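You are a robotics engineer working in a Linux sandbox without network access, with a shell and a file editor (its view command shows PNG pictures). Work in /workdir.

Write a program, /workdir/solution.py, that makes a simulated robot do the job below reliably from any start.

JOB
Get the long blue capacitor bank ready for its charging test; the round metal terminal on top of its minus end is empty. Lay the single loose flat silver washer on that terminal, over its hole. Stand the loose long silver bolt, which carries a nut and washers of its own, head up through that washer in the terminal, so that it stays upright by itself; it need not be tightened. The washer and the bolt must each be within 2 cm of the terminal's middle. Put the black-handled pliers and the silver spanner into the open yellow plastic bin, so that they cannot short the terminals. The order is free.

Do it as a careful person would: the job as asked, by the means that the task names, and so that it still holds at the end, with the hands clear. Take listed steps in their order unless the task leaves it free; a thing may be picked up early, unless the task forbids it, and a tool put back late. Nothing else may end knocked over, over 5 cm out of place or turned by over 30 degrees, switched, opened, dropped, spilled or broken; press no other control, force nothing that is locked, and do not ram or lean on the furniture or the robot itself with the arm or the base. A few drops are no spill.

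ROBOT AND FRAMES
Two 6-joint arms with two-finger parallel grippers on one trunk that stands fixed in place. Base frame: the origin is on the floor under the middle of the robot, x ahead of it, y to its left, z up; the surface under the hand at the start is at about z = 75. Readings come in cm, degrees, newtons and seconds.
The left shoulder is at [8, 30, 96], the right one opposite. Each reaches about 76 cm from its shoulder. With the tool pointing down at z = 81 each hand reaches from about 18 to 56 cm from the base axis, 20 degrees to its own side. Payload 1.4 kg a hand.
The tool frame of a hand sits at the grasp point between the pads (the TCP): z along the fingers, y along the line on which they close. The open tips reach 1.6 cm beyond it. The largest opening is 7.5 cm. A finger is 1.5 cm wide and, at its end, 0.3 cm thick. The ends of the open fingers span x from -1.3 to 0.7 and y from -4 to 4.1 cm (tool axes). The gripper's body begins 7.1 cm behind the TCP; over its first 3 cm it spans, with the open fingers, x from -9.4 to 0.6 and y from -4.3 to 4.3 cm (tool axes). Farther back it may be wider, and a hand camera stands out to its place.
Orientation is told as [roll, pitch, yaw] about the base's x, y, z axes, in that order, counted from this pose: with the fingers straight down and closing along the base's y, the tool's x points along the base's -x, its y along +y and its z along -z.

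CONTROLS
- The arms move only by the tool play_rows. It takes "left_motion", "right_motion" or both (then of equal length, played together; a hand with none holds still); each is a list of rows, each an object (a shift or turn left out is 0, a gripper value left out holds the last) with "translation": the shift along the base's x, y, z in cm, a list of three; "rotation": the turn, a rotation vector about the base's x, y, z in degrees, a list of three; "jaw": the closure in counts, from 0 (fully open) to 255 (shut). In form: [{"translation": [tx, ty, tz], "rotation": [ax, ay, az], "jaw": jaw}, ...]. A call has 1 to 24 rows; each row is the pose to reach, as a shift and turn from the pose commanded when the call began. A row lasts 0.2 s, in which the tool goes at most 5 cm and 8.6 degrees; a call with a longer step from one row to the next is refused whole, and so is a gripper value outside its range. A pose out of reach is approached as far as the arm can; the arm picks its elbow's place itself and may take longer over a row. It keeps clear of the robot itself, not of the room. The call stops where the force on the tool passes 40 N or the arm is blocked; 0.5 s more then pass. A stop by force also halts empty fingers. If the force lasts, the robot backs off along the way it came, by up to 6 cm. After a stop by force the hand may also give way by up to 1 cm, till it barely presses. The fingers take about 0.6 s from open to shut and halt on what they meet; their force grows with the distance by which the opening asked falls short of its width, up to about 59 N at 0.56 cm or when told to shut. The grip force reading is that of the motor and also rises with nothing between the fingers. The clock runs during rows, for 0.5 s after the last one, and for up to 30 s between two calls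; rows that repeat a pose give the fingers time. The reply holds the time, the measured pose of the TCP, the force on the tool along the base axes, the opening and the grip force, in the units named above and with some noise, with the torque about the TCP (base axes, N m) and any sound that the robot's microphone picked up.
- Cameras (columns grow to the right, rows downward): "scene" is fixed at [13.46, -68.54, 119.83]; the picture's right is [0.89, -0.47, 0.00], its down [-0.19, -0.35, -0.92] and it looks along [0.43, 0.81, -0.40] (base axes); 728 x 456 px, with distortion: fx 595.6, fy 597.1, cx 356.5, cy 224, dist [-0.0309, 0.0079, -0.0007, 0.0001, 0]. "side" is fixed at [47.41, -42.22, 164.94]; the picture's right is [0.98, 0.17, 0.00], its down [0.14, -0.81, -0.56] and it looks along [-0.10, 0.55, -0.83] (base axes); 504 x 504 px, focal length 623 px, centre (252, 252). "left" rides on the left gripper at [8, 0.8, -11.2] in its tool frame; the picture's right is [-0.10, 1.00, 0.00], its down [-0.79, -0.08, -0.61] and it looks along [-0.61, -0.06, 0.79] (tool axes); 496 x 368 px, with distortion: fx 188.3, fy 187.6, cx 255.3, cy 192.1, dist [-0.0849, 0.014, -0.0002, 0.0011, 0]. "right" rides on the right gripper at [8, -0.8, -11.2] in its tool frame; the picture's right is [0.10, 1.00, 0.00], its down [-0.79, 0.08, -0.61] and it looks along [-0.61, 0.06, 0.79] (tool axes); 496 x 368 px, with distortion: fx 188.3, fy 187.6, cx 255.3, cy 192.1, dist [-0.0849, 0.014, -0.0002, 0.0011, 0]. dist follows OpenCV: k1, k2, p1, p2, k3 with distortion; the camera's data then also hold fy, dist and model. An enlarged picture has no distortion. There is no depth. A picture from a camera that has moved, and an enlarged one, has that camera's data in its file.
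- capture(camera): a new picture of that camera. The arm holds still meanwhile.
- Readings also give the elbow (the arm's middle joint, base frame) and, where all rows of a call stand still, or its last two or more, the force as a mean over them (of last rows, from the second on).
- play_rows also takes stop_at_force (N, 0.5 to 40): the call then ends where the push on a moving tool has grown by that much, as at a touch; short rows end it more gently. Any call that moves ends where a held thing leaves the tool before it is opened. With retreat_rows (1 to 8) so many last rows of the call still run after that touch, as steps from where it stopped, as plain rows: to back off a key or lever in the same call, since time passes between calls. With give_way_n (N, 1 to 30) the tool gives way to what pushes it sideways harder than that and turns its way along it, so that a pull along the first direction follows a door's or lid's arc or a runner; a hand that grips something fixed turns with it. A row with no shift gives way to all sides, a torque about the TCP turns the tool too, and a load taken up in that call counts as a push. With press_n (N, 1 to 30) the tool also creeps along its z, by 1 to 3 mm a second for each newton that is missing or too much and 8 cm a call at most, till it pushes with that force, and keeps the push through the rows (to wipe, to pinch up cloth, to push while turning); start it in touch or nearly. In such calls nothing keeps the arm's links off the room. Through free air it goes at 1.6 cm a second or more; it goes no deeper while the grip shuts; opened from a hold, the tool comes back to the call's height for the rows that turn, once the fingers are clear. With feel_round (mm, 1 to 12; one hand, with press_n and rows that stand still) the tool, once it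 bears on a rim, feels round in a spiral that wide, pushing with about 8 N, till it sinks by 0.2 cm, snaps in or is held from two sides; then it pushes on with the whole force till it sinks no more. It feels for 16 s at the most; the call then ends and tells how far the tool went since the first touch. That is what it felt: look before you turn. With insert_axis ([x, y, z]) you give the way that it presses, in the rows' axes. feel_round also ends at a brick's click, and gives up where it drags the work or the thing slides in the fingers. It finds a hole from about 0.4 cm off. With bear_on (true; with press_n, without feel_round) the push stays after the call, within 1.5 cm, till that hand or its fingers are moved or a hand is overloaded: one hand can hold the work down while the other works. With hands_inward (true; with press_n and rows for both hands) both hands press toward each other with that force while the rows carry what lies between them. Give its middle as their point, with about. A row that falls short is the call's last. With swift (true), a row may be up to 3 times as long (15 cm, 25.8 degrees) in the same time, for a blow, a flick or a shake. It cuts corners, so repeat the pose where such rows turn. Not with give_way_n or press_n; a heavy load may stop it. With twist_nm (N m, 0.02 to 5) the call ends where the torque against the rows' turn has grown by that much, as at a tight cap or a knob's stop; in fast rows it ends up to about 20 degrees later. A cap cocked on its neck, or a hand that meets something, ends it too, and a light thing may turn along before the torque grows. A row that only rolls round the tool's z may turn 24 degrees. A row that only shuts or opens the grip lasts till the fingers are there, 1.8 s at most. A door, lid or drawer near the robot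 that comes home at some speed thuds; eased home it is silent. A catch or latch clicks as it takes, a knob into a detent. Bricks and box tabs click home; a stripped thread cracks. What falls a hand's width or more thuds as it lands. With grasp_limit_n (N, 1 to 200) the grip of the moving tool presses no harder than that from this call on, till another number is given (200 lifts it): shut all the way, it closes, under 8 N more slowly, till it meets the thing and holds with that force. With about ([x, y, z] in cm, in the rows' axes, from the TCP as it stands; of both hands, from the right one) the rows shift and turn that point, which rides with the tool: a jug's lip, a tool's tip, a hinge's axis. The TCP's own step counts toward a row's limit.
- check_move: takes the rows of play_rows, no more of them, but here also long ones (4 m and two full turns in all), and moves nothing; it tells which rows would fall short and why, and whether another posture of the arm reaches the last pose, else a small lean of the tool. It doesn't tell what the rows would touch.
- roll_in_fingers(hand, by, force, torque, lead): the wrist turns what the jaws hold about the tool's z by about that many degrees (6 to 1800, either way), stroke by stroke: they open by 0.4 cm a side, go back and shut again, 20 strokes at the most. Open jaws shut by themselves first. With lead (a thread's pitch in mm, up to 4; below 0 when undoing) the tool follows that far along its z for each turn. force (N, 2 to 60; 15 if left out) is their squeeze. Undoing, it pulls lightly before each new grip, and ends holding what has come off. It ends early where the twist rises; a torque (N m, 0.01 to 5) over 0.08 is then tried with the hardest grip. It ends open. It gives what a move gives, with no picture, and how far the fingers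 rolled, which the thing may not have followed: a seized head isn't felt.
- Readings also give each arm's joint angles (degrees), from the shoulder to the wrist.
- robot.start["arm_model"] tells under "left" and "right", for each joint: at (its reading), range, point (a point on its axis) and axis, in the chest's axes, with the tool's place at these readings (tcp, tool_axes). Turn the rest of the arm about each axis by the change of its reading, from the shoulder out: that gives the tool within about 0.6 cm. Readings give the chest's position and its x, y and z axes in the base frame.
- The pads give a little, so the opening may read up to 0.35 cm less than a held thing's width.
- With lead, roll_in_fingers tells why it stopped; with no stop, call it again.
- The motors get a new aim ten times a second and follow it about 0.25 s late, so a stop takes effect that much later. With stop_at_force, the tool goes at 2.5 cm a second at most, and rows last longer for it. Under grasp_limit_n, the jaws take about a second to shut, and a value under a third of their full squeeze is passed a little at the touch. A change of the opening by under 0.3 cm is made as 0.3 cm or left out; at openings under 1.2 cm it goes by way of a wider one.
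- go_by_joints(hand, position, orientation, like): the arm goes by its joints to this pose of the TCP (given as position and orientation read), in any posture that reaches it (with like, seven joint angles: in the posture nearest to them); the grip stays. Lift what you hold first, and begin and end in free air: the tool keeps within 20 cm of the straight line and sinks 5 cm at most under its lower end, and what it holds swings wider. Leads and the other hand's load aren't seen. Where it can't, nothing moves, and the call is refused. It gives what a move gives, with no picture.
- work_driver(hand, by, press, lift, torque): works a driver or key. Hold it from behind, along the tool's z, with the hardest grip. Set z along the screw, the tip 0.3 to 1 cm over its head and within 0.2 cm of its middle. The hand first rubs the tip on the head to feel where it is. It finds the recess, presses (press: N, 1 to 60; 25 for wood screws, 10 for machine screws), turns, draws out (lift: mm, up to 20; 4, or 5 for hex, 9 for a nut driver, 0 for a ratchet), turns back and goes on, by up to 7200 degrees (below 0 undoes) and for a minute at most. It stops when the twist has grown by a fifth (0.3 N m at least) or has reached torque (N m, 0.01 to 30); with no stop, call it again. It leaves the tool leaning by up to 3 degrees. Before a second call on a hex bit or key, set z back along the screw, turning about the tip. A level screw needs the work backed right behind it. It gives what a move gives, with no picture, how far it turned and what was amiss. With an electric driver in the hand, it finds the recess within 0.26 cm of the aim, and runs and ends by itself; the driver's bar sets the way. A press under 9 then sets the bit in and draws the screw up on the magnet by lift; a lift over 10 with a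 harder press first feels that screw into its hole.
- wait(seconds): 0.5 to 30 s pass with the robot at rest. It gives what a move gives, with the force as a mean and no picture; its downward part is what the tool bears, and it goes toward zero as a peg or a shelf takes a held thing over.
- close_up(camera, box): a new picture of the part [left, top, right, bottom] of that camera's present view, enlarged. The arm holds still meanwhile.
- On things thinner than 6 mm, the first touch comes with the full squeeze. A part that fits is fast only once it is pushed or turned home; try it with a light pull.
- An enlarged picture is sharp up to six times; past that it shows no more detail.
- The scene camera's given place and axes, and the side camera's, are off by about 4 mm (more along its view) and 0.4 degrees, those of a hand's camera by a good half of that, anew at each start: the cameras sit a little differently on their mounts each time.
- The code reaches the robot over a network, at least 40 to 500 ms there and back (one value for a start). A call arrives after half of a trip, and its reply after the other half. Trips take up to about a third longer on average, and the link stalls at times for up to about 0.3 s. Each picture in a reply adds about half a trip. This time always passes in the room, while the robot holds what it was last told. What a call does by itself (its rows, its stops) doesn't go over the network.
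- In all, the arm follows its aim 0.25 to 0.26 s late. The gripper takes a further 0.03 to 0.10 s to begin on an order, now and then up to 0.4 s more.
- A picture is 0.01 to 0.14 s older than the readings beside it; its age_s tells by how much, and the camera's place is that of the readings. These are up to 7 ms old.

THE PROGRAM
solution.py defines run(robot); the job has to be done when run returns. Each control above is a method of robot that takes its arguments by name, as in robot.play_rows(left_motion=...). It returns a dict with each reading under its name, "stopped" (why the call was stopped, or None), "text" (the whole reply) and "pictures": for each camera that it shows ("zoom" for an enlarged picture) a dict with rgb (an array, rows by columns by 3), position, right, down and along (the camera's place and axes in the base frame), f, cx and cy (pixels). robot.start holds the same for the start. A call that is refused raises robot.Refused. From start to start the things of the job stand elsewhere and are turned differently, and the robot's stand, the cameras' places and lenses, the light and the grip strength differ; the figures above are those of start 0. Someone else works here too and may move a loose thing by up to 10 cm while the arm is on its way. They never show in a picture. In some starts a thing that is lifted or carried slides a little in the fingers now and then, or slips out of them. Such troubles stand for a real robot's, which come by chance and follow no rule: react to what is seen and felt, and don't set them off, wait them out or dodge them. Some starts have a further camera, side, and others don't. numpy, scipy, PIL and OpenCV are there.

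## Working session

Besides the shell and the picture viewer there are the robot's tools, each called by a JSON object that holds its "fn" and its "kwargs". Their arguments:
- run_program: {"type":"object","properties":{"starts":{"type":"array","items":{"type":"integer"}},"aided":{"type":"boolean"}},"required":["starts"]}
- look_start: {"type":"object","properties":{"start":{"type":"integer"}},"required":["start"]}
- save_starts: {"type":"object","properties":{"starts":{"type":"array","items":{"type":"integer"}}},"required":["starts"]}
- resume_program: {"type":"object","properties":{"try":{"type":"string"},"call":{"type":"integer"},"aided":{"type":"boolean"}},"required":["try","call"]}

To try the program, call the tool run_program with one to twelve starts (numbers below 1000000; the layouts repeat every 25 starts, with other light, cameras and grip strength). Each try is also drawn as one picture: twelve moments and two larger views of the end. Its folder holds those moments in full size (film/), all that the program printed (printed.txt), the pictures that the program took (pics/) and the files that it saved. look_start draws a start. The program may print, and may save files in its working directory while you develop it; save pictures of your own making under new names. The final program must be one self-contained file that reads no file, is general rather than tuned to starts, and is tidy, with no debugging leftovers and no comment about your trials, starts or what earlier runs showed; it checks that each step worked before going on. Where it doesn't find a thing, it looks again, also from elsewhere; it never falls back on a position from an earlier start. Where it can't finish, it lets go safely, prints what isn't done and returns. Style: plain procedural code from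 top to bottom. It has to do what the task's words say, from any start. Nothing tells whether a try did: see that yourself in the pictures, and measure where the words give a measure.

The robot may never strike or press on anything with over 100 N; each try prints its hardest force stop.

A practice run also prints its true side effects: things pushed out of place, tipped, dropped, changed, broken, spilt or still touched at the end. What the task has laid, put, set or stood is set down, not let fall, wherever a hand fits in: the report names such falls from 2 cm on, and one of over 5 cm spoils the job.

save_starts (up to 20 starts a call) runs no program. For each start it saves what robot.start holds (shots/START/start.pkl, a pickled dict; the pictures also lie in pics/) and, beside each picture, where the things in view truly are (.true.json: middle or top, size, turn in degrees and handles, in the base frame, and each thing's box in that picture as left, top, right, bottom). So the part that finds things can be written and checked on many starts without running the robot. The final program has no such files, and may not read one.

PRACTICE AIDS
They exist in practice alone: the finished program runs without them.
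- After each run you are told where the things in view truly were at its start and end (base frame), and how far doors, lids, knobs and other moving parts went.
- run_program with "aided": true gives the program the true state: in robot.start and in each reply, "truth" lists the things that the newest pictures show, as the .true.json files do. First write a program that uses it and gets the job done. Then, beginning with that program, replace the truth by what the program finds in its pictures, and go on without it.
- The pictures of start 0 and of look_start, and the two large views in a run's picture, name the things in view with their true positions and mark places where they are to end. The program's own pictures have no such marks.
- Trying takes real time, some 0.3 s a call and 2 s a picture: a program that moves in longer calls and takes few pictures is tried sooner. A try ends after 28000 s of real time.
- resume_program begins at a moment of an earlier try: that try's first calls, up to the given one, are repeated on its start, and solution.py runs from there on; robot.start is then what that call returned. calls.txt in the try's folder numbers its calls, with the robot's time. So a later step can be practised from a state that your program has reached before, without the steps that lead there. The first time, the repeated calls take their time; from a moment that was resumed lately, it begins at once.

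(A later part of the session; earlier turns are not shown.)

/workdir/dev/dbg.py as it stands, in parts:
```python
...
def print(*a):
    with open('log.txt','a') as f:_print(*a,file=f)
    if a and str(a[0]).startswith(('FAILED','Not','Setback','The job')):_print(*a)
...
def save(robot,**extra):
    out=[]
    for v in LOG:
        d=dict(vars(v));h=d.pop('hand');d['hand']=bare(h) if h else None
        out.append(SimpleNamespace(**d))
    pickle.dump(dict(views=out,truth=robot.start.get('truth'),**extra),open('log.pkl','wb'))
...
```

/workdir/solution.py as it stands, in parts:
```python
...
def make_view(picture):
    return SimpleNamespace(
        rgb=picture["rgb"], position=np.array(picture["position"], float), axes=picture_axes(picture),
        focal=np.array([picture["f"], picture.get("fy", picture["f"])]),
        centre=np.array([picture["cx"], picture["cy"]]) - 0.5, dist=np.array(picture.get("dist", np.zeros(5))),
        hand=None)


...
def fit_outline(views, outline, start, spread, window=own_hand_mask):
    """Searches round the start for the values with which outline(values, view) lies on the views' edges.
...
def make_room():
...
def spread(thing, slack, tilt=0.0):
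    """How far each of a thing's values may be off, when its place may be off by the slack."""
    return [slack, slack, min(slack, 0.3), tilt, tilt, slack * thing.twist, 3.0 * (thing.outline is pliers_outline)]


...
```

{"fn": "run_program", "kwargs": {"starts": [233,242,245,246,247,248,249], "aided": false}}

```text
start 233: the program ran to its end; ended at 567 s after 347 calls; force stops 0; side effects: none; picture: runs/074_start233/film.png
truly, at the start (base frame, cm): washer middle [53.0, 5.0, 75.1], turned -90.0 degrees; supercapacitor bank middle [43.5, 29.9, 82.1], turned -82.0 degrees; minus terminal bolt middle [34.0, 20.0, 78.4], turned -90.0 degrees; pliers middle [33.7, 6.5, 75.6], turned 90.0 degrees; parts bin middle [54.3, -13.2, 81.2], turned 89.0 degrees; spanner middle [35.6, -13.2, 75.4], turned 94.0 degrees; minus terminal nut middle [34.0, 20.0, 76.5], turned to 90.0 degrees (shut 0.0, open 12470.0); minus terminal washer middle [34.0, 20.0, 75.8], slid to -0.02 (shut 0.0, open 4.3); marker pen middle [47.0, -39.0, 75.9], turned 7.0 degrees; plus terminal washer middle [41.3, 45.6, 89.4], slid to -0.0 (shut 0.0, open 2.7); plus spring washer middle [41.3, 45.6, 89.6], slid to 0.03 (shut 0.0, open 2.8); plus terminal nut middle [41.3, 45.6, 90.0], turned to 90.0 degrees (shut 0.0, open 7862.0); plus terminal bolt middle [41.3, 45.6, 91.1], turned -82.0 degrees; pen middle [45.0, -46.0, 75.5], turned -6.0 degrees; glass fuse middle [57.0, -28.5, 75.3], turned -65.0 degrees; ceramic fuse middle [61.0, -29.7, 75.3], turned -105.0 degrees
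truly, at the end (base frame, cm): washer middle [45.8, 13.3, 89.4], turned -95.0 degrees; supercapacitor bank middle [43.5, 29.9, 82.1], turned -82.0 degrees; minus terminal bolt middle [45.8, 13.3, 92.5], turned 89.0 degrees; pliers middle [53.4, -15.2, 76.1], turned 1.0 degrees; parts bin middle [54.3, -13.2, 81.2], turned 89.0 degrees; spanner middle [53.9, -11.1, 75.8], turned 2.0 degrees; plus terminal bolt middle [41.3, 45.6, 91.1], turned -82.0 degrees; plus terminal nut middle [41.3, 45.6, 90.0], turned to 90.0 degrees (shut 0.0, open 7862.0); plus terminal washer middle [41.3, 45.6, 89.4], slid to -0.0 (shut 0.0, open 2.7); minus terminal nut middle [45.8, 13.3, 90.6], turned to 90.0 degrees (shut 0.0, open 12470.0); minus spring washer middle [45.8, 13.3, 90.1], slid to 0.03 (shut 0.0, open 4.4); minus terminal washer middle [45.8, 13.3, 89.9], slid to -0.02 (shut 0.0, open 4.3); marker pen middle [47.0, -39.0, 75.9], turned 7.0 degrees; pen middle [45.0, -46.0, 75.5], turned -6.0 degrees; adapter plus wire middle [51.4, 39.0, 75.4]; adapter minus wire middle [53.0, 31.6, 75.2]
truly, parts that move: minus terminal nut turns from 0 (shut) to 12470 (open) degrees: 90 at the start, 90 to 90 on the way, 90 at the end; minus terminal washer slides from 0 (shut) to 43 (open) mm: -0.2 at the start, -0.2 to -0.2 on the way, -0.2 at the end; plus terminal washer slides from 0 (shut) to 27 (open) mm: -0 at the start, -0 to -0 on the way, -0 at the end; plus spring washer slides from 0 (shut) to 28 (open) mm: 0.3 at the start, 0.3 to 0.3 on the way, 0.3 at the end; plus terminal nut turns from 0 (shut) to 7862 (open) degrees: 90 at the start, 90 to 90 on the way, 90 at the end; pliers handle turns from 0 (shut) to 34 (open) degrees: 4.6 at the start, -0 to 4.6 on the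 way, 0 at the end; black alligator clip lever turns from 0 (shut) to 38 (open) degrees: -0 at the start, -0 to -0 on the way, -0 at the end; multimeter range dial turns from 0 (shut) to 180 (open) degrees: 54 at the start, 54 to 54 on the way, 54 at the end
The job is done.

start 242: the program ran to its end; ended at 702 s after 365 calls; force stops 0; side effects: none; picture: runs/074_start242/film.png
truly, at the start (base frame, cm): washer middle [53.0, 5.0, 75.1], turned -90.0 degrees; supercapacitor bank middle [43.5, 29.9, 82.1], turned -82.0 degrees; minus terminal bolt middle [34.0, 20.0, 78.4], turned -90.0 degrees; pliers middle [38.8, 5.1, 75.6], turned 81.0 degrees; parts bin middle [56.3, -15.7, 81.2], turned 81.0 degrees; spanner middle [33.7, -22.5, 75.4], turned -82.0 degrees; minus terminal nut middle [34.0, 20.0, 76.5], turned to 90.0 degrees (shut 0.0, open 12470.0); minus terminal washer middle [34.0, 20.0, 75.8], slid to -0.02 (shut 0.0, open 4.3); marker pen middle [47.0, -39.0, 75.9], turned 7.0 degrees; plus terminal washer middle [41.3, 45.6, 89.4], slid to -0.0 (shut 0.0, open 2.7); plus spring washer middle [41.3, 45.6, 89.6], slid to 0.03 (shut 0.0, open 2.8); plus terminal nut middle [41.3, 45.6, 90.0], turned to 90.0 degrees (shut 0.0, open 7862.0); plus terminal bolt middle [41.3, 45.6, 91.1], turned -82.0 degrees; pen middle [45.0, -46.0, 75.5], turned -6.0 degrees; glass fuse middle [57.0, -28.5, 75.3], turned -65.0 degrees; ceramic fuse middle [61.0, -29.7, 75.3], turned -105.0 degrees
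truly, at the end (base frame, cm): washer middle [45.9, 13.3, 89.4], turned -99.0 degrees; supercapacitor bank middle [43.5, 29.9, 82.1], turned -82.0 degrees; minus terminal bolt middle [45.9, 13.3, 92.5], turned 108.0 degrees; pliers middle [55.5, -17.6, 76.1], turned -13.0 degrees; parts bin middle [56.3, -15.7, 81.2], turned 81.0 degrees; spanner middle [56.6, -13.6, 75.8], turned 171.0 degrees; plus terminal bolt middle [41.3, 45.6, 91.1], turned -82.0 degrees; plus terminal nut middle [41.3, 45.6, 90.0], turned to 90.0 degrees (shut 0.0, open 7862.0); plus terminal washer middle [41.3, 45.6, 89.4], slid to -0.0 (shut 0.0, open 2.7); minus terminal nut middle [45.9, 13.3, 90.6], turned to 90.0 degrees (shut 0.0, open 12470.0); minus spring washer middle [45.9, 13.3, 90.1], slid to 0.03 (shut 0.0, open 4.4); minus terminal washer middle [45.9, 13.3, 89.9], slid to -0.02 (shut 0.0, open 4.3); marker pen middle [47.0, -39.0, 75.9], turned 7.0 degrees; pen middle [45.0, -46.0, 75.5], turned -6.0 degrees; adapter plus wire middle [51.4, 39.0, 75.4]; adapter minus wire middle [53.0, 31.6, 75.2]
truly, parts that move: minus terminal nut turns from 0 (shut) to 12470 (open) degrees: 90 at the start, 90 to 90 on the way, 90 at the end; minus terminal washer slides from 0 (shut) to 43 (open) mm: -0.2 at the start, -0.2 to -0.2 on the way, -0.2 at the end; plus terminal washer slides from 0 (shut) to 27 (open) mm: -0 at the start, -0 to -0 on the way, -0 at the end; plus spring washer slides from 0 (shut) to 28 (open) mm: 0.3 at the start, 0.3 to 0.3 on the way, 0.3 at the end; plus terminal nut turns from 0 (shut) to 7862 (open) degrees: 90 at the start, 90 to 90 on the way, 90 at the end; pliers handle turns from 0 (shut) to 34 (open) degrees: 5 at the start, -0 to 5 on the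 way, 0 at the end; black alligator clip lever turns from 0 (shut) to 38 (open) degrees: -0 at the start, -0 to -0 on the way, -0 at the end; multimeter range dial turns from 0 (shut) to 180 (open) degrees: 54 at the start, 54 to 54 on the way, 54 at the end
The job is done.

start 245: the program ran to its end; ended at 610 s after 383 calls; force stops 0; side effects: none; picture: runs/074_start245/film.png
truly, at the start (base frame, cm): washer middle [58.0, 10.0, 75.1], turned -90.0 degrees; supercapacitor bank middle [48.5, 34.9, 82.1], turned -82.0 degrees; minus terminal bolt middle [39.0, 25.0, 78.4], turned -90.0 degrees; pliers middle [43.8, 10.1, 75.6], turned 81.0 degrees; parts bin middle [58.0, -12.0, 81.2], turned -90.0 degrees; spanner middle [42.2, -13.7, 75.4], turned -93.0 degrees; minus terminal nut middle [39.0, 25.0, 76.5], turned to 90.0 degrees (shut 0.0, open 12470.0); minus terminal washer middle [39.0, 25.0, 75.8], slid to -0.02 (shut 0.0, open 4.3); marker pen middle [52.0, -34.0, 75.9], turned 7.0 degrees; pen middle [50.0, -41.0, 75.5], turned -6.0 degrees; plus terminal washer middle [46.3, 50.6, 89.4], slid to -0.0 (shut 0.0, open 2.7); plus spring washer middle [46.3, 50.6, 89.6], slid to 0.03 (shut 0.0, open 2.8); plus terminal nut middle [46.3, 50.6, 90.0], turned to 90.0 degrees (shut 0.0, open 7862.0); plus terminal bolt middle [46.3, 50.6, 91.1], turned -82.0 degrees; adapter minus wire middle [58.0, 36.6, 75.2]; pliers handle middle [41.7, 10.3, 75.6], turned to 5.0 degrees (shut 0.0, open 34.0)
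truly, at the end (base frame, cm): washer middle [50.8, 18.4, 89.4], turned -100.0 degrees; supercapacitor bank middle [48.5, 34.9, 82.1], turned -82.0 degrees; minus terminal bolt middle [50.9, 18.3, 92.5], turned 19.0 degrees; pliers middle [59.2, -13.6, 76.4], turned 1.0 degrees; parts bin middle [60.8, -13.2, 81.2], turned -90.0 degrees; spanner middle [58.3, -14.9, 75.8], turned 178.0 degrees; plus terminal bolt middle [46.3, 50.6, 91.1], turned -82.0 degrees; plus terminal nut middle [46.3, 50.6, 90.0], turned to 90.0 degrees (shut 0.0, open 7862.0); minus terminal nut middle [50.9, 18.3, 90.6], turned to 90.0 degrees (shut 0.0, open 12470.0); plus terminal washer middle [46.3, 50.6, 89.4], slid to -0.0 (shut 0.0, open 2.7); minus spring washer middle [50.9, 18.3, 90.1], slid to 0.03 (shut 0.0, open 4.4); minus terminal washer middle [50.9, 18.3, 89.9], slid to -0.02 (shut 0.0, open 4.3); pen middle [50.0, -41.0, 75.5], turned -6.0 degrees; marker pen middle [52.0, -34.0, 75.9], turned 7.0 degrees; adapter minus wire middle [58.0, 36.6, 75.2]; adapter plus wire middle [56.4, 44.0, 75.4]
truly, parts that move: minus terminal nut turns from 0 (shut) to 12470 (open) degrees: 90 at the start, 90 to 90 on the way, 90 at the end; minus terminal washer slides from 0 (shut) to 43 (open) mm: -0.2 at the start, -0.2 to -0.2 on the way, -0.2 at the end; plus terminal washer slides from 0 (shut) to 27 (open) mm: -0 at the start, -0 to -0 on the way, -0 at the end; plus spring washer slides from 0 (shut) to 28 (open) mm: 0.3 at the start, 0.3 to 0.3 on the way, 0.3 at the end; plus terminal nut turns from 0 (shut) to 7862 (open) degrees: 90 at the start, 90 to 90 on the way, 90 at the end; pliers handle turns from 0 (shut) to 34 (open) degrees: 5 at the start, -0 to 5 on the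 way, -0 at the end; black alligator clip lever turns from 0 (shut) to 38 (open) degrees: -0 at the start, -0 to -0 on the way, -0 at the end; minus spring washer slides from 0 (shut) to 44 (open) mm: 0.3 at the start, 0.3 to 0.3 on the way, 0.3 at the end
The job is done.

start 246: the program ran to its end; ended at 929 s after 581 calls; force stops 0; side effects: none; picture: runs/074_start246/film.png
truly, at the start (base frame, cm): washer middle [48.0, 5.0, 75.1], turned -90.0 degrees; supercapacitor bank middle [38.5, 29.9, 82.1], turned -82.0 degrees; minus terminal bolt middle [29.0, 20.0, 78.4], turned -90.0 degrees; pliers middle [33.8, 5.1, 75.6], turned 81.0 degrees; parts bin middle [48.0, -17.0, 81.2], turned -90.0 degrees; spanner middle [29.6, -16.2, 75.4], turned 89.0 degrees; marker pen middle [42.0, -39.0, 75.9], turned 7.0 degrees; minus terminal nut middle [29.0, 20.0, 76.5], turned to 90.0 degrees (shut 0.0, open 12470.0); plus terminal washer middle [36.3, 45.6, 89.4], slid to -0.0 (shut 0.0, open 2.7); plus spring washer middle [36.3, 45.6, 89.6], slid to 0.03 (shut 0.0, open 2.8); plus terminal nut middle [36.3, 45.6, 90.0], turned to 90.0 degrees (shut 0.0, open 7862.0); minus terminal washer middle [29.0, 20.0, 75.8], slid to -0.02 (shut 0.0, open 4.3); plus terminal bolt middle [36.3, 45.6, 91.1], turned -82.0 degrees; glass fuse middle [52.0, -28.5, 75.3], turned -65.0 degrees; pen middle [40.0, -46.0, 75.5], turned -6.0 degrees; ceramic fuse middle [56.0, -29.7, 75.3], turned -105.0 degrees
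truly, at the end (base frame, cm): washer middle [40.9, 13.4, 89.4], turned -106.0 degrees; supercapacitor bank middle [38.4, 29.9, 82.1], turned -82.0 degrees; minus terminal bolt middle [40.8, 13.3, 92.5], turned 107.0 degrees; pliers middle [48.0, -17.2, 76.4], turned 1.0 degrees; parts bin middle [48.0, -17.1, 81.2], turned -90.0 degrees; spanner middle [48.8, -18.3, 75.8], turned 169.0 degrees; plus terminal bolt middle [36.3, 45.6, 91.1], turned -82.0 degrees; plus terminal nut middle [36.3, 45.6, 90.0], turned to 90.0 degrees (shut 0.0, open 7862.0); plus terminal washer middle [36.3, 45.6, 89.4], slid to -0.0 (shut 0.0, open 2.7); minus terminal nut middle [40.8, 13.3, 90.6], turned to 90.0 degrees (shut 0.0, open 12470.0); minus spring washer middle [40.8, 13.3, 90.1], slid to 0.03 (shut 0.0, open 4.4); minus terminal washer middle [40.8, 13.3, 89.9], slid to -0.02 (shut 0.0, open 4.3); marker pen middle [42.0, -39.0, 75.9], turned 7.0 degrees; pen middle [40.0, -46.0, 75.5], turned -6.0 degrees; adapter plus wire middle [46.4, 39.0, 75.4]; adapter minus wire middle [48.0, 31.6, 75.2]
truly, parts that move: minus terminal nut turns from 0 (shut) to 12470 (open) degrees: 90 at the start, 90 to 90 on the way, 90 at the end; plus terminal washer slides from 0 (shut) to 27 (open) mm: -0 at the start, -0 to -0 on the way, -0 at the end; plus spring washer slides from 0 (shut) to 28 (open) mm: 0.3 at the start, 0.3 to 0.3 on the way, 0.3 at the end; plus terminal nut turns from 0 (shut) to 7862 (open) degrees: 90 at the start, 90 to 90 on the way, 90 at the end; minus terminal washer slides from 0 (shut) to 43 (open) mm: -0.2 at the start, -0.2 to -0.2 on the way, -0.2 at the end; pliers handle turns from 0 (shut) to 34 (open) degrees: 5 at the start, -0 to 5 on the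 way, -0 at the end; black alligator clip lever turns from 0 (shut) to 38 (open) degrees: -0 at the start, -0 to -0 on the way, -0 at the end; multimeter range dial turns from 0 (shut) to 180 (open) degrees: 54 at the start, 54 to 54 on the way, 54 at the end
Setback with the spanner: the spanner cannot be seen in the expected place.
Setback with the spanner: there is no room to take the spanner.
The job is done.

start 247: the program ran to its end; ended at 628 s after 351 calls; force stops 0; side effects: none; picture: runs/074_start247/film.png
truly, at the start (base frame, cm): washer middle [48.0, 10.0, 75.1], turned -90.0 degrees; supercapacitor bank middle [38.5, 34.9, 82.1], turned -82.0 degrees; minus terminal bolt middle [29.0, 25.0, 78.4], turned -90.0 degrees; pliers middle [33.8, 10.1, 75.6], turned 81.0 degrees; parts bin middle [48.0, -12.0, 81.2], turned -90.0 degrees; spanner middle [31.2, -16.8, 75.4], turned -80.0 degrees; minus terminal nut middle [29.0, 25.0, 76.5], turned to 90.0 degrees (shut 0.0, open 12470.0); marker pen middle [42.0, -34.0, 75.9], turned 7.0 degrees; minus terminal washer middle [29.0, 25.0, 75.8], slid to -0.02 (shut 0.0, open 4.3); pen middle [40.0, -41.0, 75.5], turned -6.0 degrees; glass fuse middle [52.0, -23.5, 75.3], turned -65.0 degrees; plus terminal washer middle [36.3, 50.6, 89.4], slid to -0.0 (shut 0.0, open 2.7); plus spring washer middle [36.3, 50.6, 89.6], slid to 0.03 (shut 0.0, open 2.8); plus terminal nut middle [36.3, 50.6, 90.0], turned to 90.0 degrees (shut 0.0, open 7862.0); plus terminal bolt middle [36.3, 50.6, 91.1], turned -82.0 degrees; ceramic fuse middle [56.0, -24.7, 75.3], turned -105.0 degrees
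truly, at the end (base frame, cm): washer middle [40.9, 18.3, 89.4], turned -96.0 degrees; supercapacitor bank middle [38.5, 34.9, 82.1], turned -82.0 degrees; minus terminal bolt middle [40.9, 18.3, 92.5], turned 108.0 degrees; pliers middle [48.0, -11.9, 76.3], turned 4.0 degrees; parts bin middle [48.0, -12.0, 81.2], turned -90.0 degrees; spanner middle [47.2, -14.4, 75.8], turned 177.0 degrees; minus terminal nut middle [40.9, 18.3, 90.6], turned to 90.0 degrees (shut 0.0, open 12470.0); minus spring washer middle [40.9, 18.3, 90.1], slid to 0.03 (shut 0.0, open 4.4); minus terminal washer middle [40.9, 18.3, 89.9], slid to -0.02 (shut 0.0, open 4.3); plus terminal bolt middle [36.3, 50.6, 91.1], turned -82.0 degrees; plus terminal nut middle [36.3, 50.6, 90.0], turned to 90.0 degrees (shut 0.0, open 7862.0); plus terminal washer middle [36.3, 50.6, 89.4], slid to -0.0 (shut 0.0, open 2.7); marker pen middle [42.0, -34.0, 75.9], turned 7.0 degrees; pen middle [40.0, -41.0, 75.5], turned -6.0 degrees; adapter minus wire middle [48.0, 36.6, 75.2]; adapter plus wire middle [46.4, 44.0, 75.4]
truly, parts that move: minus terminal nut turns from 0 (shut) to 12470 (open) degrees: 90 at the start, 90 to 90 on the way, 90 at the end; minus terminal washer slides from 0 (shut) to 43 (open) mm: -0.2 at the start, -0.2 to -0.2 on the way, -0.2 at the end; plus terminal washer slides from 0 (shut) to 27 (open) mm: -0 at the start, -0 to -0 on the way, -0 at the end; plus spring washer slides from 0 (shut) to 28 (open) mm: 0.3 at the start, 0.3 to 0.3 on the way, 0.3 at the end; plus terminal nut turns from 0 (shut) to 7862 (open) degrees: 90 at the start, 90 to 90 on the way, 90 at the end; pliers handle turns from 0 (shut) to 34 (open) degrees: 5 at the start, -0 to 5 on the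 way, 0.1 at the end; black alligator clip lever turns from 0 (shut) to 38 (open) degrees: -0 at the start, -0 to -0 on the way, -0 at the end; multimeter range dial turns from 0 (shut) to 180 (open) degrees: 54 at the start, 54 to 54 on the way, 54 at the end
The job is done.

start 248: the program ran to its end; ended at 609 s after 355 calls; force stops 0; side effects: none; picture: runs/074_start248/film.png
truly, at the start (base frame, cm): washer middle [53.0, 10.0, 75.1], turned -90.0 degrees; supercapacitor bank middle [43.5, 34.9, 82.1], turned -82.0 degrees; minus terminal bolt middle [34.0, 25.0, 78.4], turned -90.0 degrees; pliers middle [38.8, 10.1, 75.6], turned 81.0 degrees; parts bin middle [55.3, -10.9, 81.2], turned -82.0 degrees; spanner middle [34.2, -12.2, 75.4], turned 101.0 degrees; minus terminal nut middle [34.0, 25.0, 76.5], turned to 90.0 degrees (shut 0.0, open 12470.0); minus terminal washer middle [34.0, 25.0, 75.8], slid to -0.02 (shut 0.0, open 4.3); marker pen middle [47.0, -34.0, 75.9], turned 7.0 degrees; pen middle [45.0, -41.0, 75.5], turned -6.0 degrees; glass fuse middle [57.0, -23.5, 75.3], turned -65.0 degrees; plus terminal washer middle [41.3, 50.6, 89.4], slid to -0.0 (shut 0.0, open 2.7); plus spring washer middle [41.3, 50.6, 89.6], slid to 0.03 (shut 0.0, open 2.8); plus terminal nut middle [41.3, 50.6, 90.0], turned to 90.0 degrees (shut 0.0, open 7862.0); plus terminal bolt middle [41.3, 50.6, 91.1], turned -82.0 degrees; unmarked bare wire end middle [48.9, 25.4, 75.1], turned -90.0 degrees
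truly, at the end (base frame, cm): washer middle [45.8, 18.3, 89.4], turned -92.0 degrees; supercapacitor bank middle [43.4, 34.9, 82.1], turned -82.0 degrees; minus terminal bolt middle [45.8, 18.3, 92.5], turned 114.0 degrees; pliers middle [55.1, -11.1, 76.5], turned 12.0 degrees; parts bin middle [55.3, -10.9, 81.2], turned -82.0 degrees; spanner middle [55.7, -12.6, 75.8], turned 8.0 degrees; plus terminal bolt middle [41.3, 50.6, 91.1], turned -82.0 degrees; minus terminal nut middle [45.8, 18.3, 90.6], turned to 90.0 degrees (shut 0.0, open 12470.0); minus spring washer middle [45.8, 18.3, 90.1], slid to 0.03 (shut 0.0, open 4.4); minus terminal washer middle [45.8, 18.3, 89.9], slid to -0.02 (shut 0.0, open 4.3); plus terminal nut middle [41.3, 50.6, 90.0], turned to 90.0 degrees (shut 0.0, open 7862.0); plus spring washer middle [41.3, 50.6, 89.6], slid to 0.03 (shut 0.0, open 2.8); plus terminal washer middle [41.3, 50.6, 89.4], slid to -0.0 (shut 0.0, open 2.7); pen middle [45.0, -41.0, 75.5], turned -6.0 degrees; marker pen middle [47.0, -34.0, 75.9], turned 7.0 degrees; unmarked bare wire end middle [48.9, 25.4, 75.1], turned -90.0 degrees
truly, parts that move: minus terminal nut turns from 0 (shut) to 12470 (open) degrees: 90 at the start, 90 to 90 on the way, 90 at the end; minus terminal washer slides from 0 (shut) to 43 (open) mm: -0.2 at the start, -0.2 to -0.2 on the way, -0.2 at the end; plus terminal washer slides from 0 (shut) to 27 (open) mm: -0 at the start, -0 to -0 on the way, -0 at the end; plus spring washer slides from 0 (shut) to 28 (open) mm: 0.3 at the start, 0.3 to 0.3 on the way, 0.3 at the end; plus terminal nut turns from 0 (shut) to 7862 (open) degrees: 90 at the start, 90 to 90 on the way, 90 at the end; pliers handle turns from 0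 (shut) to 34 (open) degrees: 5 at the start, -0 to 5 on the way, 0 at the end; black alligator clip lever turns from 0 (shut) to 38 (open) degrees: -0 at the start, -0 to -0 on the way, -0 at the end; multimeter range dial turns from 0 (shut) to 180 (open) degrees: 54 at the start, 54 to 54 on the way, 54 at the end
The job is done.

start 249: the program ran to its end; ended at 839 s after 474 calls; force stops 0; side effects: none; picture: runs/074_start249/film.png
truly, at the start (base frame, cm): washer middle [48.0, 5.0, 75.1], turned -90.0 degrees; supercapacitor bank middle [38.5, 29.9, 82.1], turned -82.0 degrees; minus terminal bolt middle [29.0, 20.0, 78.4], turned -90.0 degrees; pliers middle [33.8, 5.1, 75.6], turned 81.0 degrees; parts bin middle [48.3, -15.0, 81.2], turned -88.0 degrees; spanner middle [31.9, -17.4, 75.4], turned 99.0 degrees; marker pen middle [42.0, -39.0, 75.9], turned 7.0 degrees; minus terminal nut middle [29.0, 20.0, 76.5], turned to 90.0 degrees (shut 0.0, open 12470.0); minus terminal washer middle [29.0, 20.0, 75.8], slid to -0.02 (shut 0.0, open 4.3); plus terminal washer middle [36.3, 45.6, 89.4], slid to -0.0 (shut 0.0, open 2.7); plus spring washer middle [36.3, 45.6, 89.6], slid to 0.03 (shut 0.0, open 2.8); plus terminal nut middle [36.3, 45.6, 90.0], turned to 90.0 degrees (shut 0.0, open 7862.0); plus terminal bolt middle [36.3, 45.6, 91.1], turned -82.0 degrees; glass fuse middle [52.0, -28.5, 75.3], turned -65.0 degrees; pen middle [40.0, -46.0, 75.5], turned -6.0 degrees; ceramic fuse middle [56.0, -29.7, 75.3], turned -105.0 degrees
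truly, at the end (base frame, cm): washer middle [40.8, 13.1, 89.4], turned -101.0 degrees; supercapacitor bank middle [38.4, 29.9, 82.1], turned -82.0 degrees; minus terminal bolt middle [40.8, 13.3, 92.5], turned 113.0 degrees; pliers middle [47.7, -15.0, 76.5], turned 3.0 degrees; parts bin middle [48.3, -15.0, 81.2], turned -88.0 degrees; spanner middle [48.5, -16.9, 75.8], turned 1.0 degrees; plus terminal bolt middle [36.3, 45.6, 91.1], turned -82.0 degrees; plus terminal nut middle [36.3, 45.6, 90.0], turned to 90.0 degrees (shut 0.0, open 7862.0); plus terminal washer middle [36.3, 45.6, 89.4], slid to -0.0 (shut 0.0, open 2.7); minus terminal nut middle [40.8, 13.3, 90.6], turned to 90.0 degrees (shut 0.0, open 12470.0); minus spring washer middle [40.8, 13.3, 90.1], slid to 0.03 (shut 0.0, open 4.4); minus terminal washer middle [40.8, 13.3, 89.9], slid to -0.02 (shut 0.0, open 4.3); marker pen middle [42.0, -39.0, 75.9], turned 7.0 degrees; pen middle [40.0, -46.0, 75.5], turned -6.0 degrees; adapter plus wire middle [46.4, 39.0, 75.4]; adapter minus wire middle [48.0, 31.6, 75.2]
truly, parts that move: minus terminal nut turns from 0 (shut) to 12470 (open) degrees: 90 at the start, 90 to 90 on the way, 90 at the end; minus terminal washer slides from 0 (shut) to 43 (open) mm: -0.2 at the start, -0.2 to -0.2 on the way, -0.2 at the end; plus terminal washer slides from 0 (shut) to 27 (open) mm: -0 at the start, -0 to -0 on the way, -0 at the end; plus spring washer slides from 0 (shut) to 28 (open) mm: 0.3 at the start, 0.3 to 0.3 on the way, 0.3 at the end; plus terminal nut turns from 0 (shut) to 7862 (open) degrees: 90 at the start, 90 to 90 on the way, 90 at the end; pliers handle turns from 0 (shut) to 34 (open) degrees: 5 at the start, -0 to 5 on the way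, 0 at the end; black alligator clip lever turns from 0 (shut) to 38 (open) degrees: -0 at the start, -0 to -0 on the way, -0 at the end; multimeter range dial turns from 0 (shut) to 180 (open) degrees: 54 at the start, 54 to 54 on the way, 54 at the end
Setback with the spanner: stopped in row 4 (right hand): the held thing left the tool; the commanded pose is now the measured one.
The job is done.
```

View /workdir/runs/074_start245/film.png

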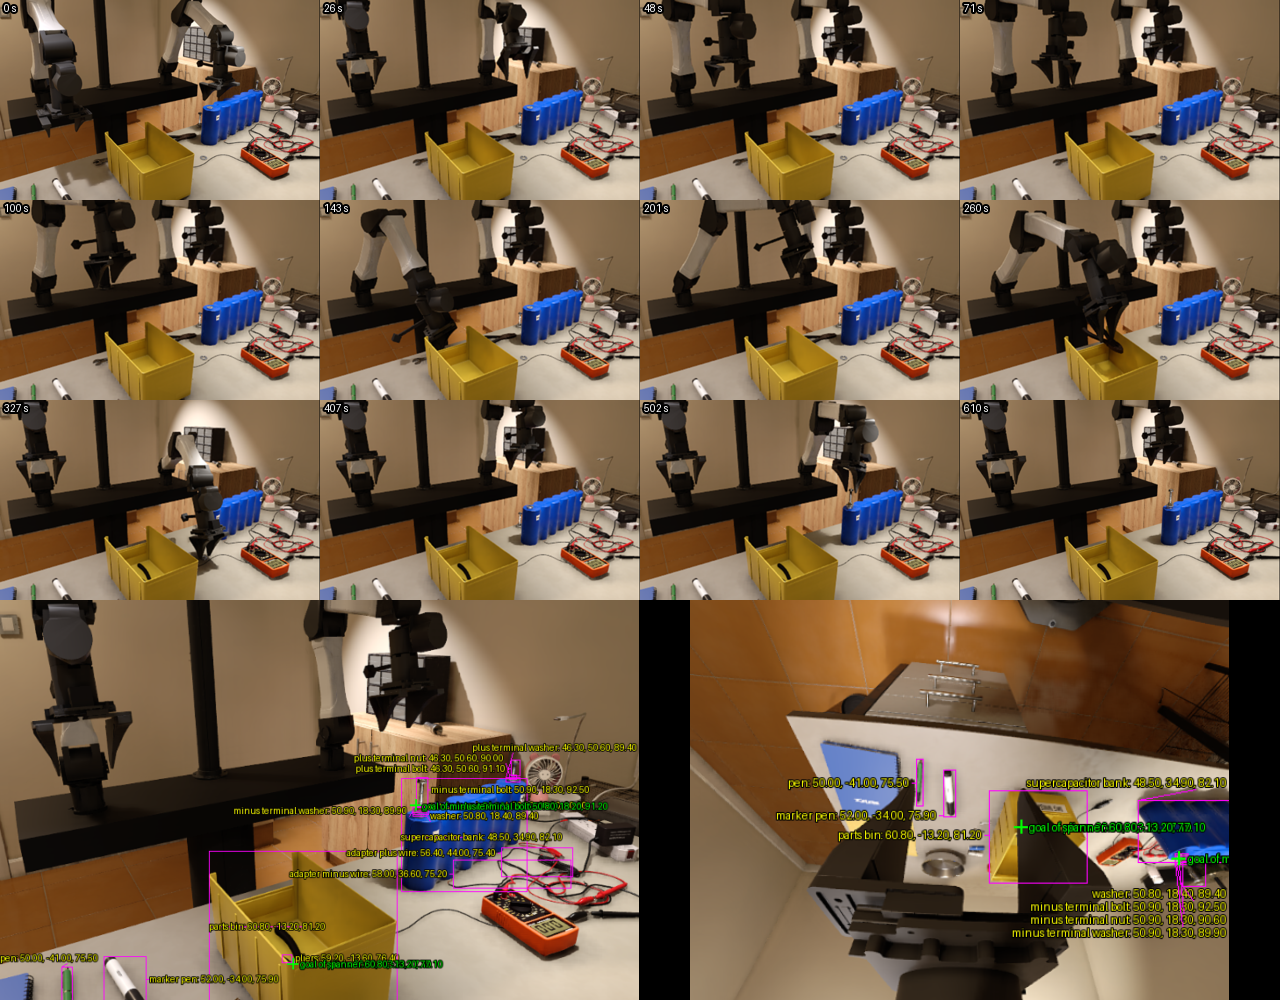

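```bash
cd /workdir && ls runs/074_start245/pics/*.png | xargs -n1 basename | tr '\n' ' ' && sed -n 85,190p runs/074_start245/calls.txt | cut -c1-150 && cat tools/sheet.py
```

```text
000_left.png 000_right.png 000_scene.png 000_side.png 009_left.png 013_left.png 016_left.png 018_zoom.png 022_left.png 025_left.png 029_left.png 031_zoom.png 034_left.png 037_zoom.png 040_left.png 044_left.png 047_left.png 053_right.png 057_right.png 060_right.png 062_zoom.png 066_right.png 069_right.png 073_right.png 075_zoom.png 078_right.png 081_zoom.png 084_right.png 089_right.png 092_right.png 099_zoom.png 106_zoom.png 111_zoom.png 115_zoom.png 118_zoom.png 129_zoom.png 133_zoom.png 139_zoom.png 141_zoom.png 153_zoom.png 160_zoom.png 165_zoom.png 168_zoom.png 174_zoom.png 184_zoom.png 188_zoom.png 194_zoom.png 196_zoom.png 207_zoom.png 213_zoom.png 216_zoom.png 221_zoom.png 227_zoom.png 237_zoom.png 247_zoom.png 252_zoom.png 256_zoom.png 258_zoom.png 269_zoom.png 275_zoom.png 283_zoom.png 291_zoom.png 295_zoom.png 301_zoom.png 305_zoom.png 310_zoom.png 315_zoom.png 325_zoom.png 329_zoom.png 333_zoom.png 335_zoom.png 345_zoom.png 351_zoom.png 425_zoom.png 85 89.2 s close_up
86 92.1 s play_rows
87 93.4 s play_rows
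88 99.7 s play_rows
89 100.8 s wait
90 100.8 s close_up
91 120.7 s play_rows
92 125.0 s play_rows
93 126.1 s wait
94 126.2 s close_up
95 127.9 s play_rows
96 128.9 s wait
97 129.0 s close_up
98 130.5 s play_rows
99 131.6 s wait
100 131.6 s close_up
101 133.0 s play_rows
102 134.7 s play_rows
103 136.7 s play_rows
104 138.4 s play_rows
105 140.2 s play_rows
106 141.6 s play_rows
107 142.6 s wait
108 143.7 s wait
109 143.7 s close_up
110 146.8 s play_rows
111 147.8 s wait
112 148.9 s wait
113 148.9 s close_up
114 159.4 s play_rows
115 160.1 s play_rows
116 161.2 s wait
117 162.2 s wait
118 162.3 s close_up
119 163.5 s wait
120 163.5 s close_up
121 169.8 s play_rows
122 170.9 s play_rows
123 172.3 s play_rows
124 177.1 s play_rows
125 179.0 s play_rows
126 181.2 s play_rows
127 183.6 s play_rows
128 186.7 s play_rows
129 187.7 s wait
130 187.8 s close_up
131 190.7 s play_rows
132 192.3 s play_rows
133 199.8 s play_rows
134 200.9 s wait
135 200.9 s close_up
136 218.4 s play_rows
137 221.8 s play_rows
138 222.8 s wait
139 222.9 s close_up
140 224.8 s play_rows
141 225.9 s wait
142 225.9 s close_up
143 227.4 s play_rows
144 228.6 s play_rows
145 229.7 s play_rows
146 230.8 s wait
147 230.8 s close_up
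148 232.2 s play_rows
149 233.9 s play_rows
150 235.3 s play_rows
151 238.0 s play_rows
152 239.8 s play_rows
153 241.1 s play_rows
154 242.2 s wait
155 243.2 s wait
156 243.3 s close_up
157 247.1 s play_rows
158 248.1 s wait
159 249.2 s wait
160 249.2 s close_up
161 260.5 s play_rows
162 261.2 s play_rows
163 262.3 s wait
164 263.3 s wait
165 263.4 s close_up
166 264.6 s wait
167 264.7 s close_up
168 271.6 s play_rows
169 272.8 s play_rows
170 274.1 s play_rows
171 278.9 s play_rows
172 281.7 s play_rows
173 284.1 s play_rows
174 286.6 s play_rows
175 289.9 s play_rows
176 291.0 s wait
177 291.1 s close_up
178 294.0 s play_rows
179 296.0 s play_rows
180 301.0 s play_rows
181 302.1 s wait
182 302.1 s close_up
183 305.4 s play_rows
184 306.4 s wait
185 306.5 s close_up
186 309.9 s play_rows
187 313.4 s play_rows
188 314.5 s wait
189 314.6 s close_up
190 316.2 s play_rows
import sys,glob,cv2,numpy as np
run,a,b=sys.argv[1],int(sys.argv[2]),int(sys.argv[3]);w=int(sys.argv[5]) if len(sys.argv)>5 else 310
ims=[]
for f in sorted(glob.glob(f'/workdir/runs/{run}/pics/*.png')):
    n=int(f.split('/')[-1].split('_')[0])
    if a<=n<=b:
        im=cv2.resize(cv2.imread(f),(w,w*368//496),interpolation=cv2.INTER_AREA);cv2.putText(im,str(n),(3,14),0,.5,(0,255,255),1);ims.append(im)
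c=1550//w
while len(ims)%c:ims.append(ims[0]*0)
cv2.imwrite(sys.argv[4],np.vstack([np.hstack(ims[i:i+c]) for i in range(0,len(ims),c)]))
```

```bash
cd /workdir && python tools/sheet.py 074_start245 106 207 /tmp/s245.png 380 && ls runs/074_start245/film runs/074_start245 && for n in 133 139 141 153 194 196; do cat runs/074_start245/pics/${n}_zoom.json; echo; done
```

```text
runs/074_start245:
calls.txt
film
film.png
pics
printed.txt
solution.py

runs/074_start245/film:
00_0s.png
01_26s.png
02_48s.png
03_71s.png
04_100s.png
05_143s.png
06_201s.png
07_260s.png
08_327s.png
09_407s.png
10_502s.png
11_610s.png
{"position": [40.51, -25.48, 86.58], "right": [-0.9943, 0.0396, -0.0996], "down": [-0.0681, 0.4832, 0.8729], "along": [0.0827, 0.8746, -0.4777], "f": 191.4, "cx": 249.8, "cy": 204.0, "age_s": 0.032}
{"position": [45.98, -12.98, 98.69], "right": [-0.0265, 0.9896, -0.1418], "down": [0.43, 0.1393, 0.892], "along": [0.9025, -0.0372, -0.4291], "f": 194.1, "cx": 249.8, "cy": 206.9, "age_s": 0.034}
{"position": [45.99, -12.98, 98.69], "right": [-0.0264, 0.9896, -0.1418], "down": [0.4299, 0.1393, 0.892], "along": [0.9025, -0.0373, -0.4291], "f": 199.4, "cx": 205.1, "cy": 233.0, "age_s": 0.025}
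{"position": [41.79, -25.88, 108.42], "right": [-0.5937, 0.8043, -0.0254], "down": [0.4074, 0.3277, 0.8524], "along": [0.6939, 0.4957, -0.5222], "f": 588.7, "cx": 246.4, "cy": 485.3, "age_s": 0.021}
{"position": [46.8, -14.14, 95.74], "right": [-0.1001, 0.9945, -0.0286], "down": [0.3312, 0.0605, 0.9416], "along": [0.9382, 0.0848, -0.3354], "f": 171.9, "cx": 247.7, "cy": 201.9, "age_s": 0.03}
{"position": [46.8, -14.14, 95.74], "right": [-0.1001, 0.9945, -0.0286], "down": [0.3312, 0.0605, 0.9416], "along": [0.9382, 0.0847, -0.3355], "f": 175.4, "cx": 247.6, "cy": 206.2, "age_s": 0.028}
```

View /tmp/s245.png

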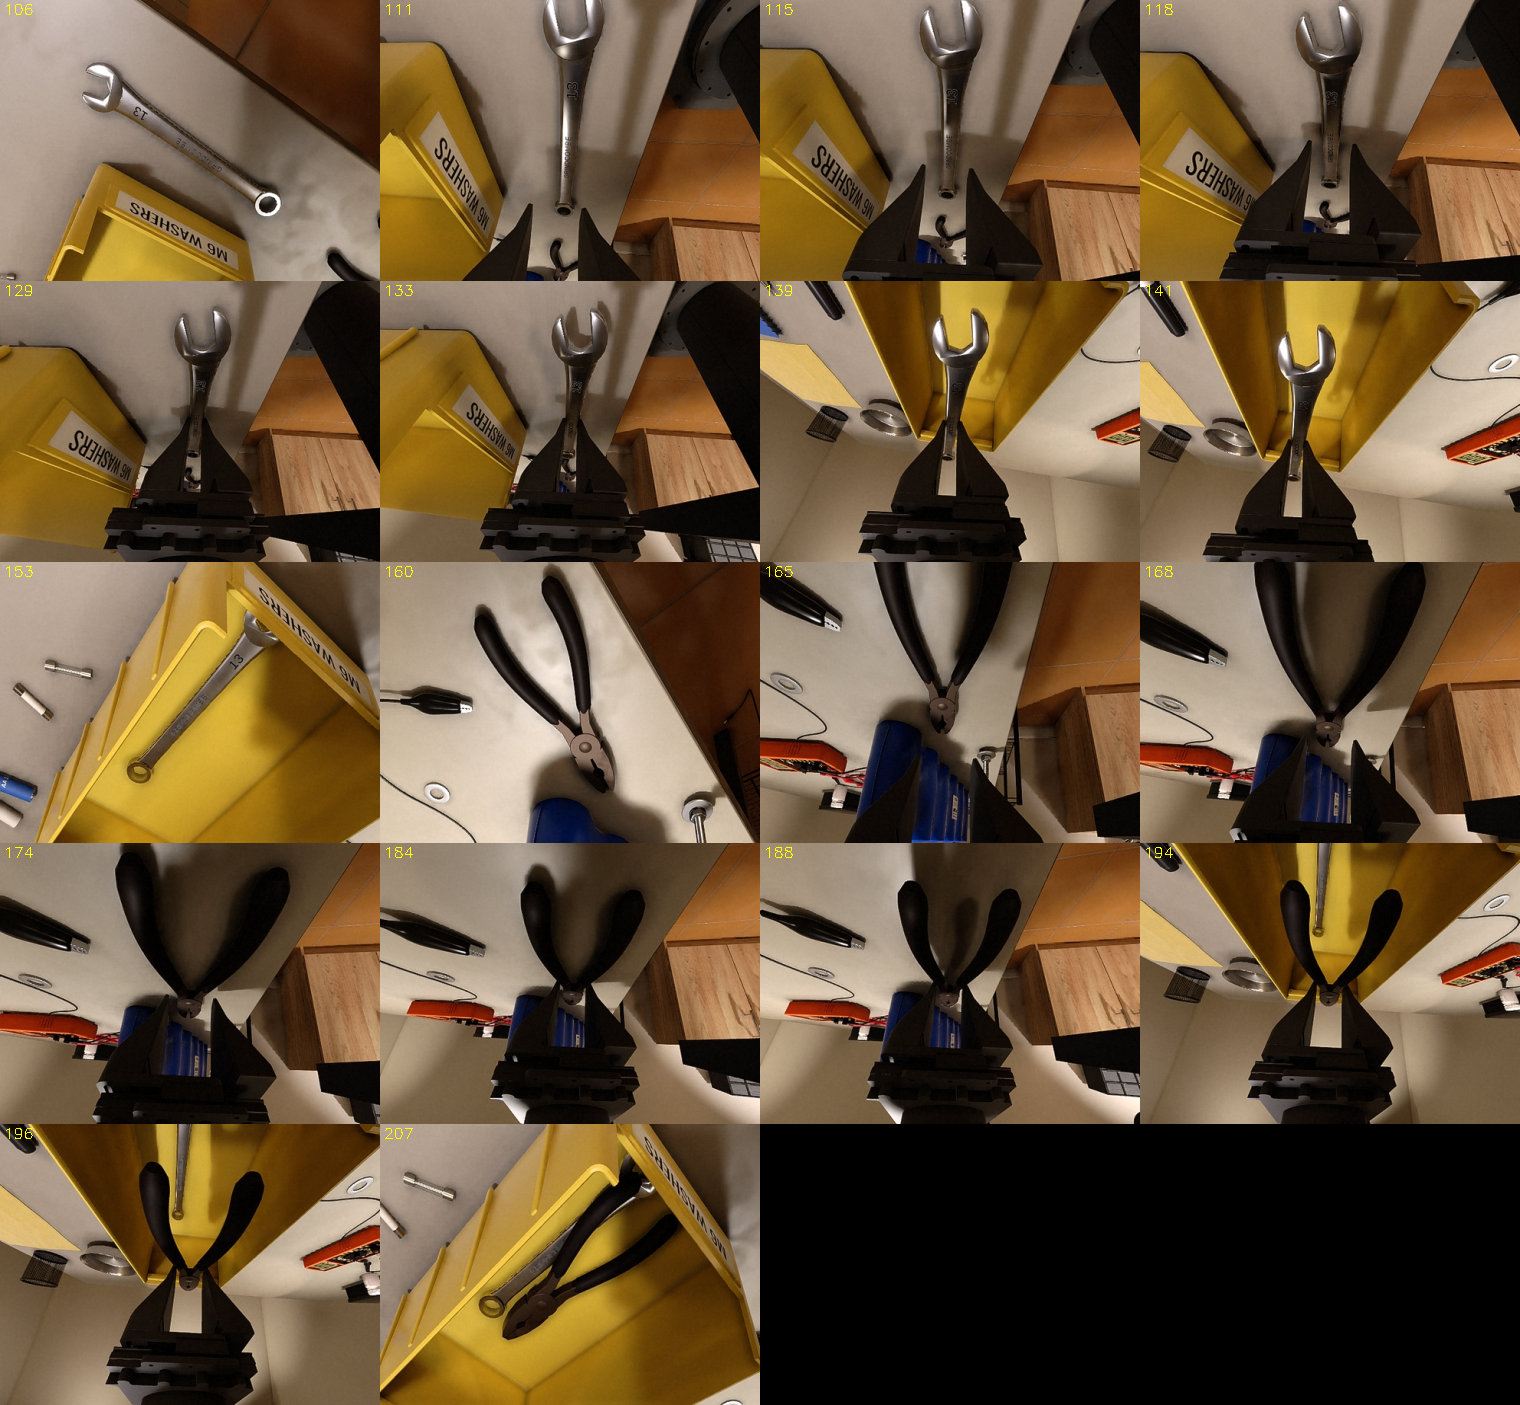

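```bash
cd /workdir && cat > /tmp/bin245.py <<'EOF'
import sys,pickle,glob,json
sys.path.insert(0,'/workdir')
from solution import *
from PIL import Image
np.set_printoptions(precision=2,suppress=True,linewidth=200)
room=make_room()
def load(r,n):
    j=json.load(open(f'/workdir/runs/{r}/pics/{n}.json'));j['rgb']=np.array(Image.open(f'/workdir/runs/{r}/pics/{n}.png').convert('RGB'))
    return make_view(j)
for n in (106,111,118,129,133,139,141,153,194,196,207):
    v=load('074_start245',f'{n}_zoom');out=[]
    for p in ([58,-12],[60.8,-13.2]):
        x,q=fit_outline([v],bin_outline,np.r_[p,75,0,0,180,0],spread(room.bin,1.0))
        out.append('%s %.2f'%(x[[0,1,2,5]],q))
    print(n,*out,sep=' | ')
a,b,c=[Image.open(f'/workdir/runs/074_start245/film/{n}.png') for n in ('04_100s','05_143s','06_201s')]
print(a.size)
w,h=a.size
box=(int(w*.15),int(h*.35),int(w*.8),h)
ims=[i.crop(box) for i in (a,b,c)]
Image.fromarray(np.hstack([np.array(i.convert('RGB')) for i in ims])).save('/tmp/f245.png')
EOF
python /tmp/bin245.py
```

```text
106 | [ 57.09 -11.82  75.78 179.43] 0.51 | [ 57.14 -11.81  75.69 179.45] 0.49
111 | [ 60.61 -12.04  75.35 178.7 ] 0.40 | [ 60.57 -13.47  75.35 178.6 ] 0.41
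118 | [ 60.71 -13.56  75.29 178.42] 0.27 | [ 61.85 -13.7   74.02 175.31] 0.29
129 | [ 60.1  -13.59  75.29 180.09] 0.26 | [ 60.56 -13.49  75.28 179.72] 0.26
133 | [ 60.48 -12.7   75.54 183.65] 0.29 | [ 60.56 -13.32  75.5  179.57] 0.29
139 | [ 60.16 -12.98  75.52 180.82] 0.42 | [ 60.69 -12.96  75.52 180.86] 0.42
141 | [ 60.61 -12.97  75.52 180.83] 0.42 | [ 60.61 -12.97  75.54 180.76] 0.42
153 | [ 60.94 -12.84  74.77 179.64] 0.32 | [ 60.96 -12.82  74.71 179.63] 0.32
194 | [ 59.76 -13.02  75.63 181.05] 0.40 | [ 61.12 -13.01  75.62 180.97] 0.40
196 | [ 60.75 -12.98  75.64 181.14] 0.41 | [ 61.1  -13.    75.63 180.94] 0.40
207 | [ 60.14 -13.03  75.18 180.34] 0.29 | [ 60.58 -12.84  74.64 180.4 ] 0.28
(640, 400)
```

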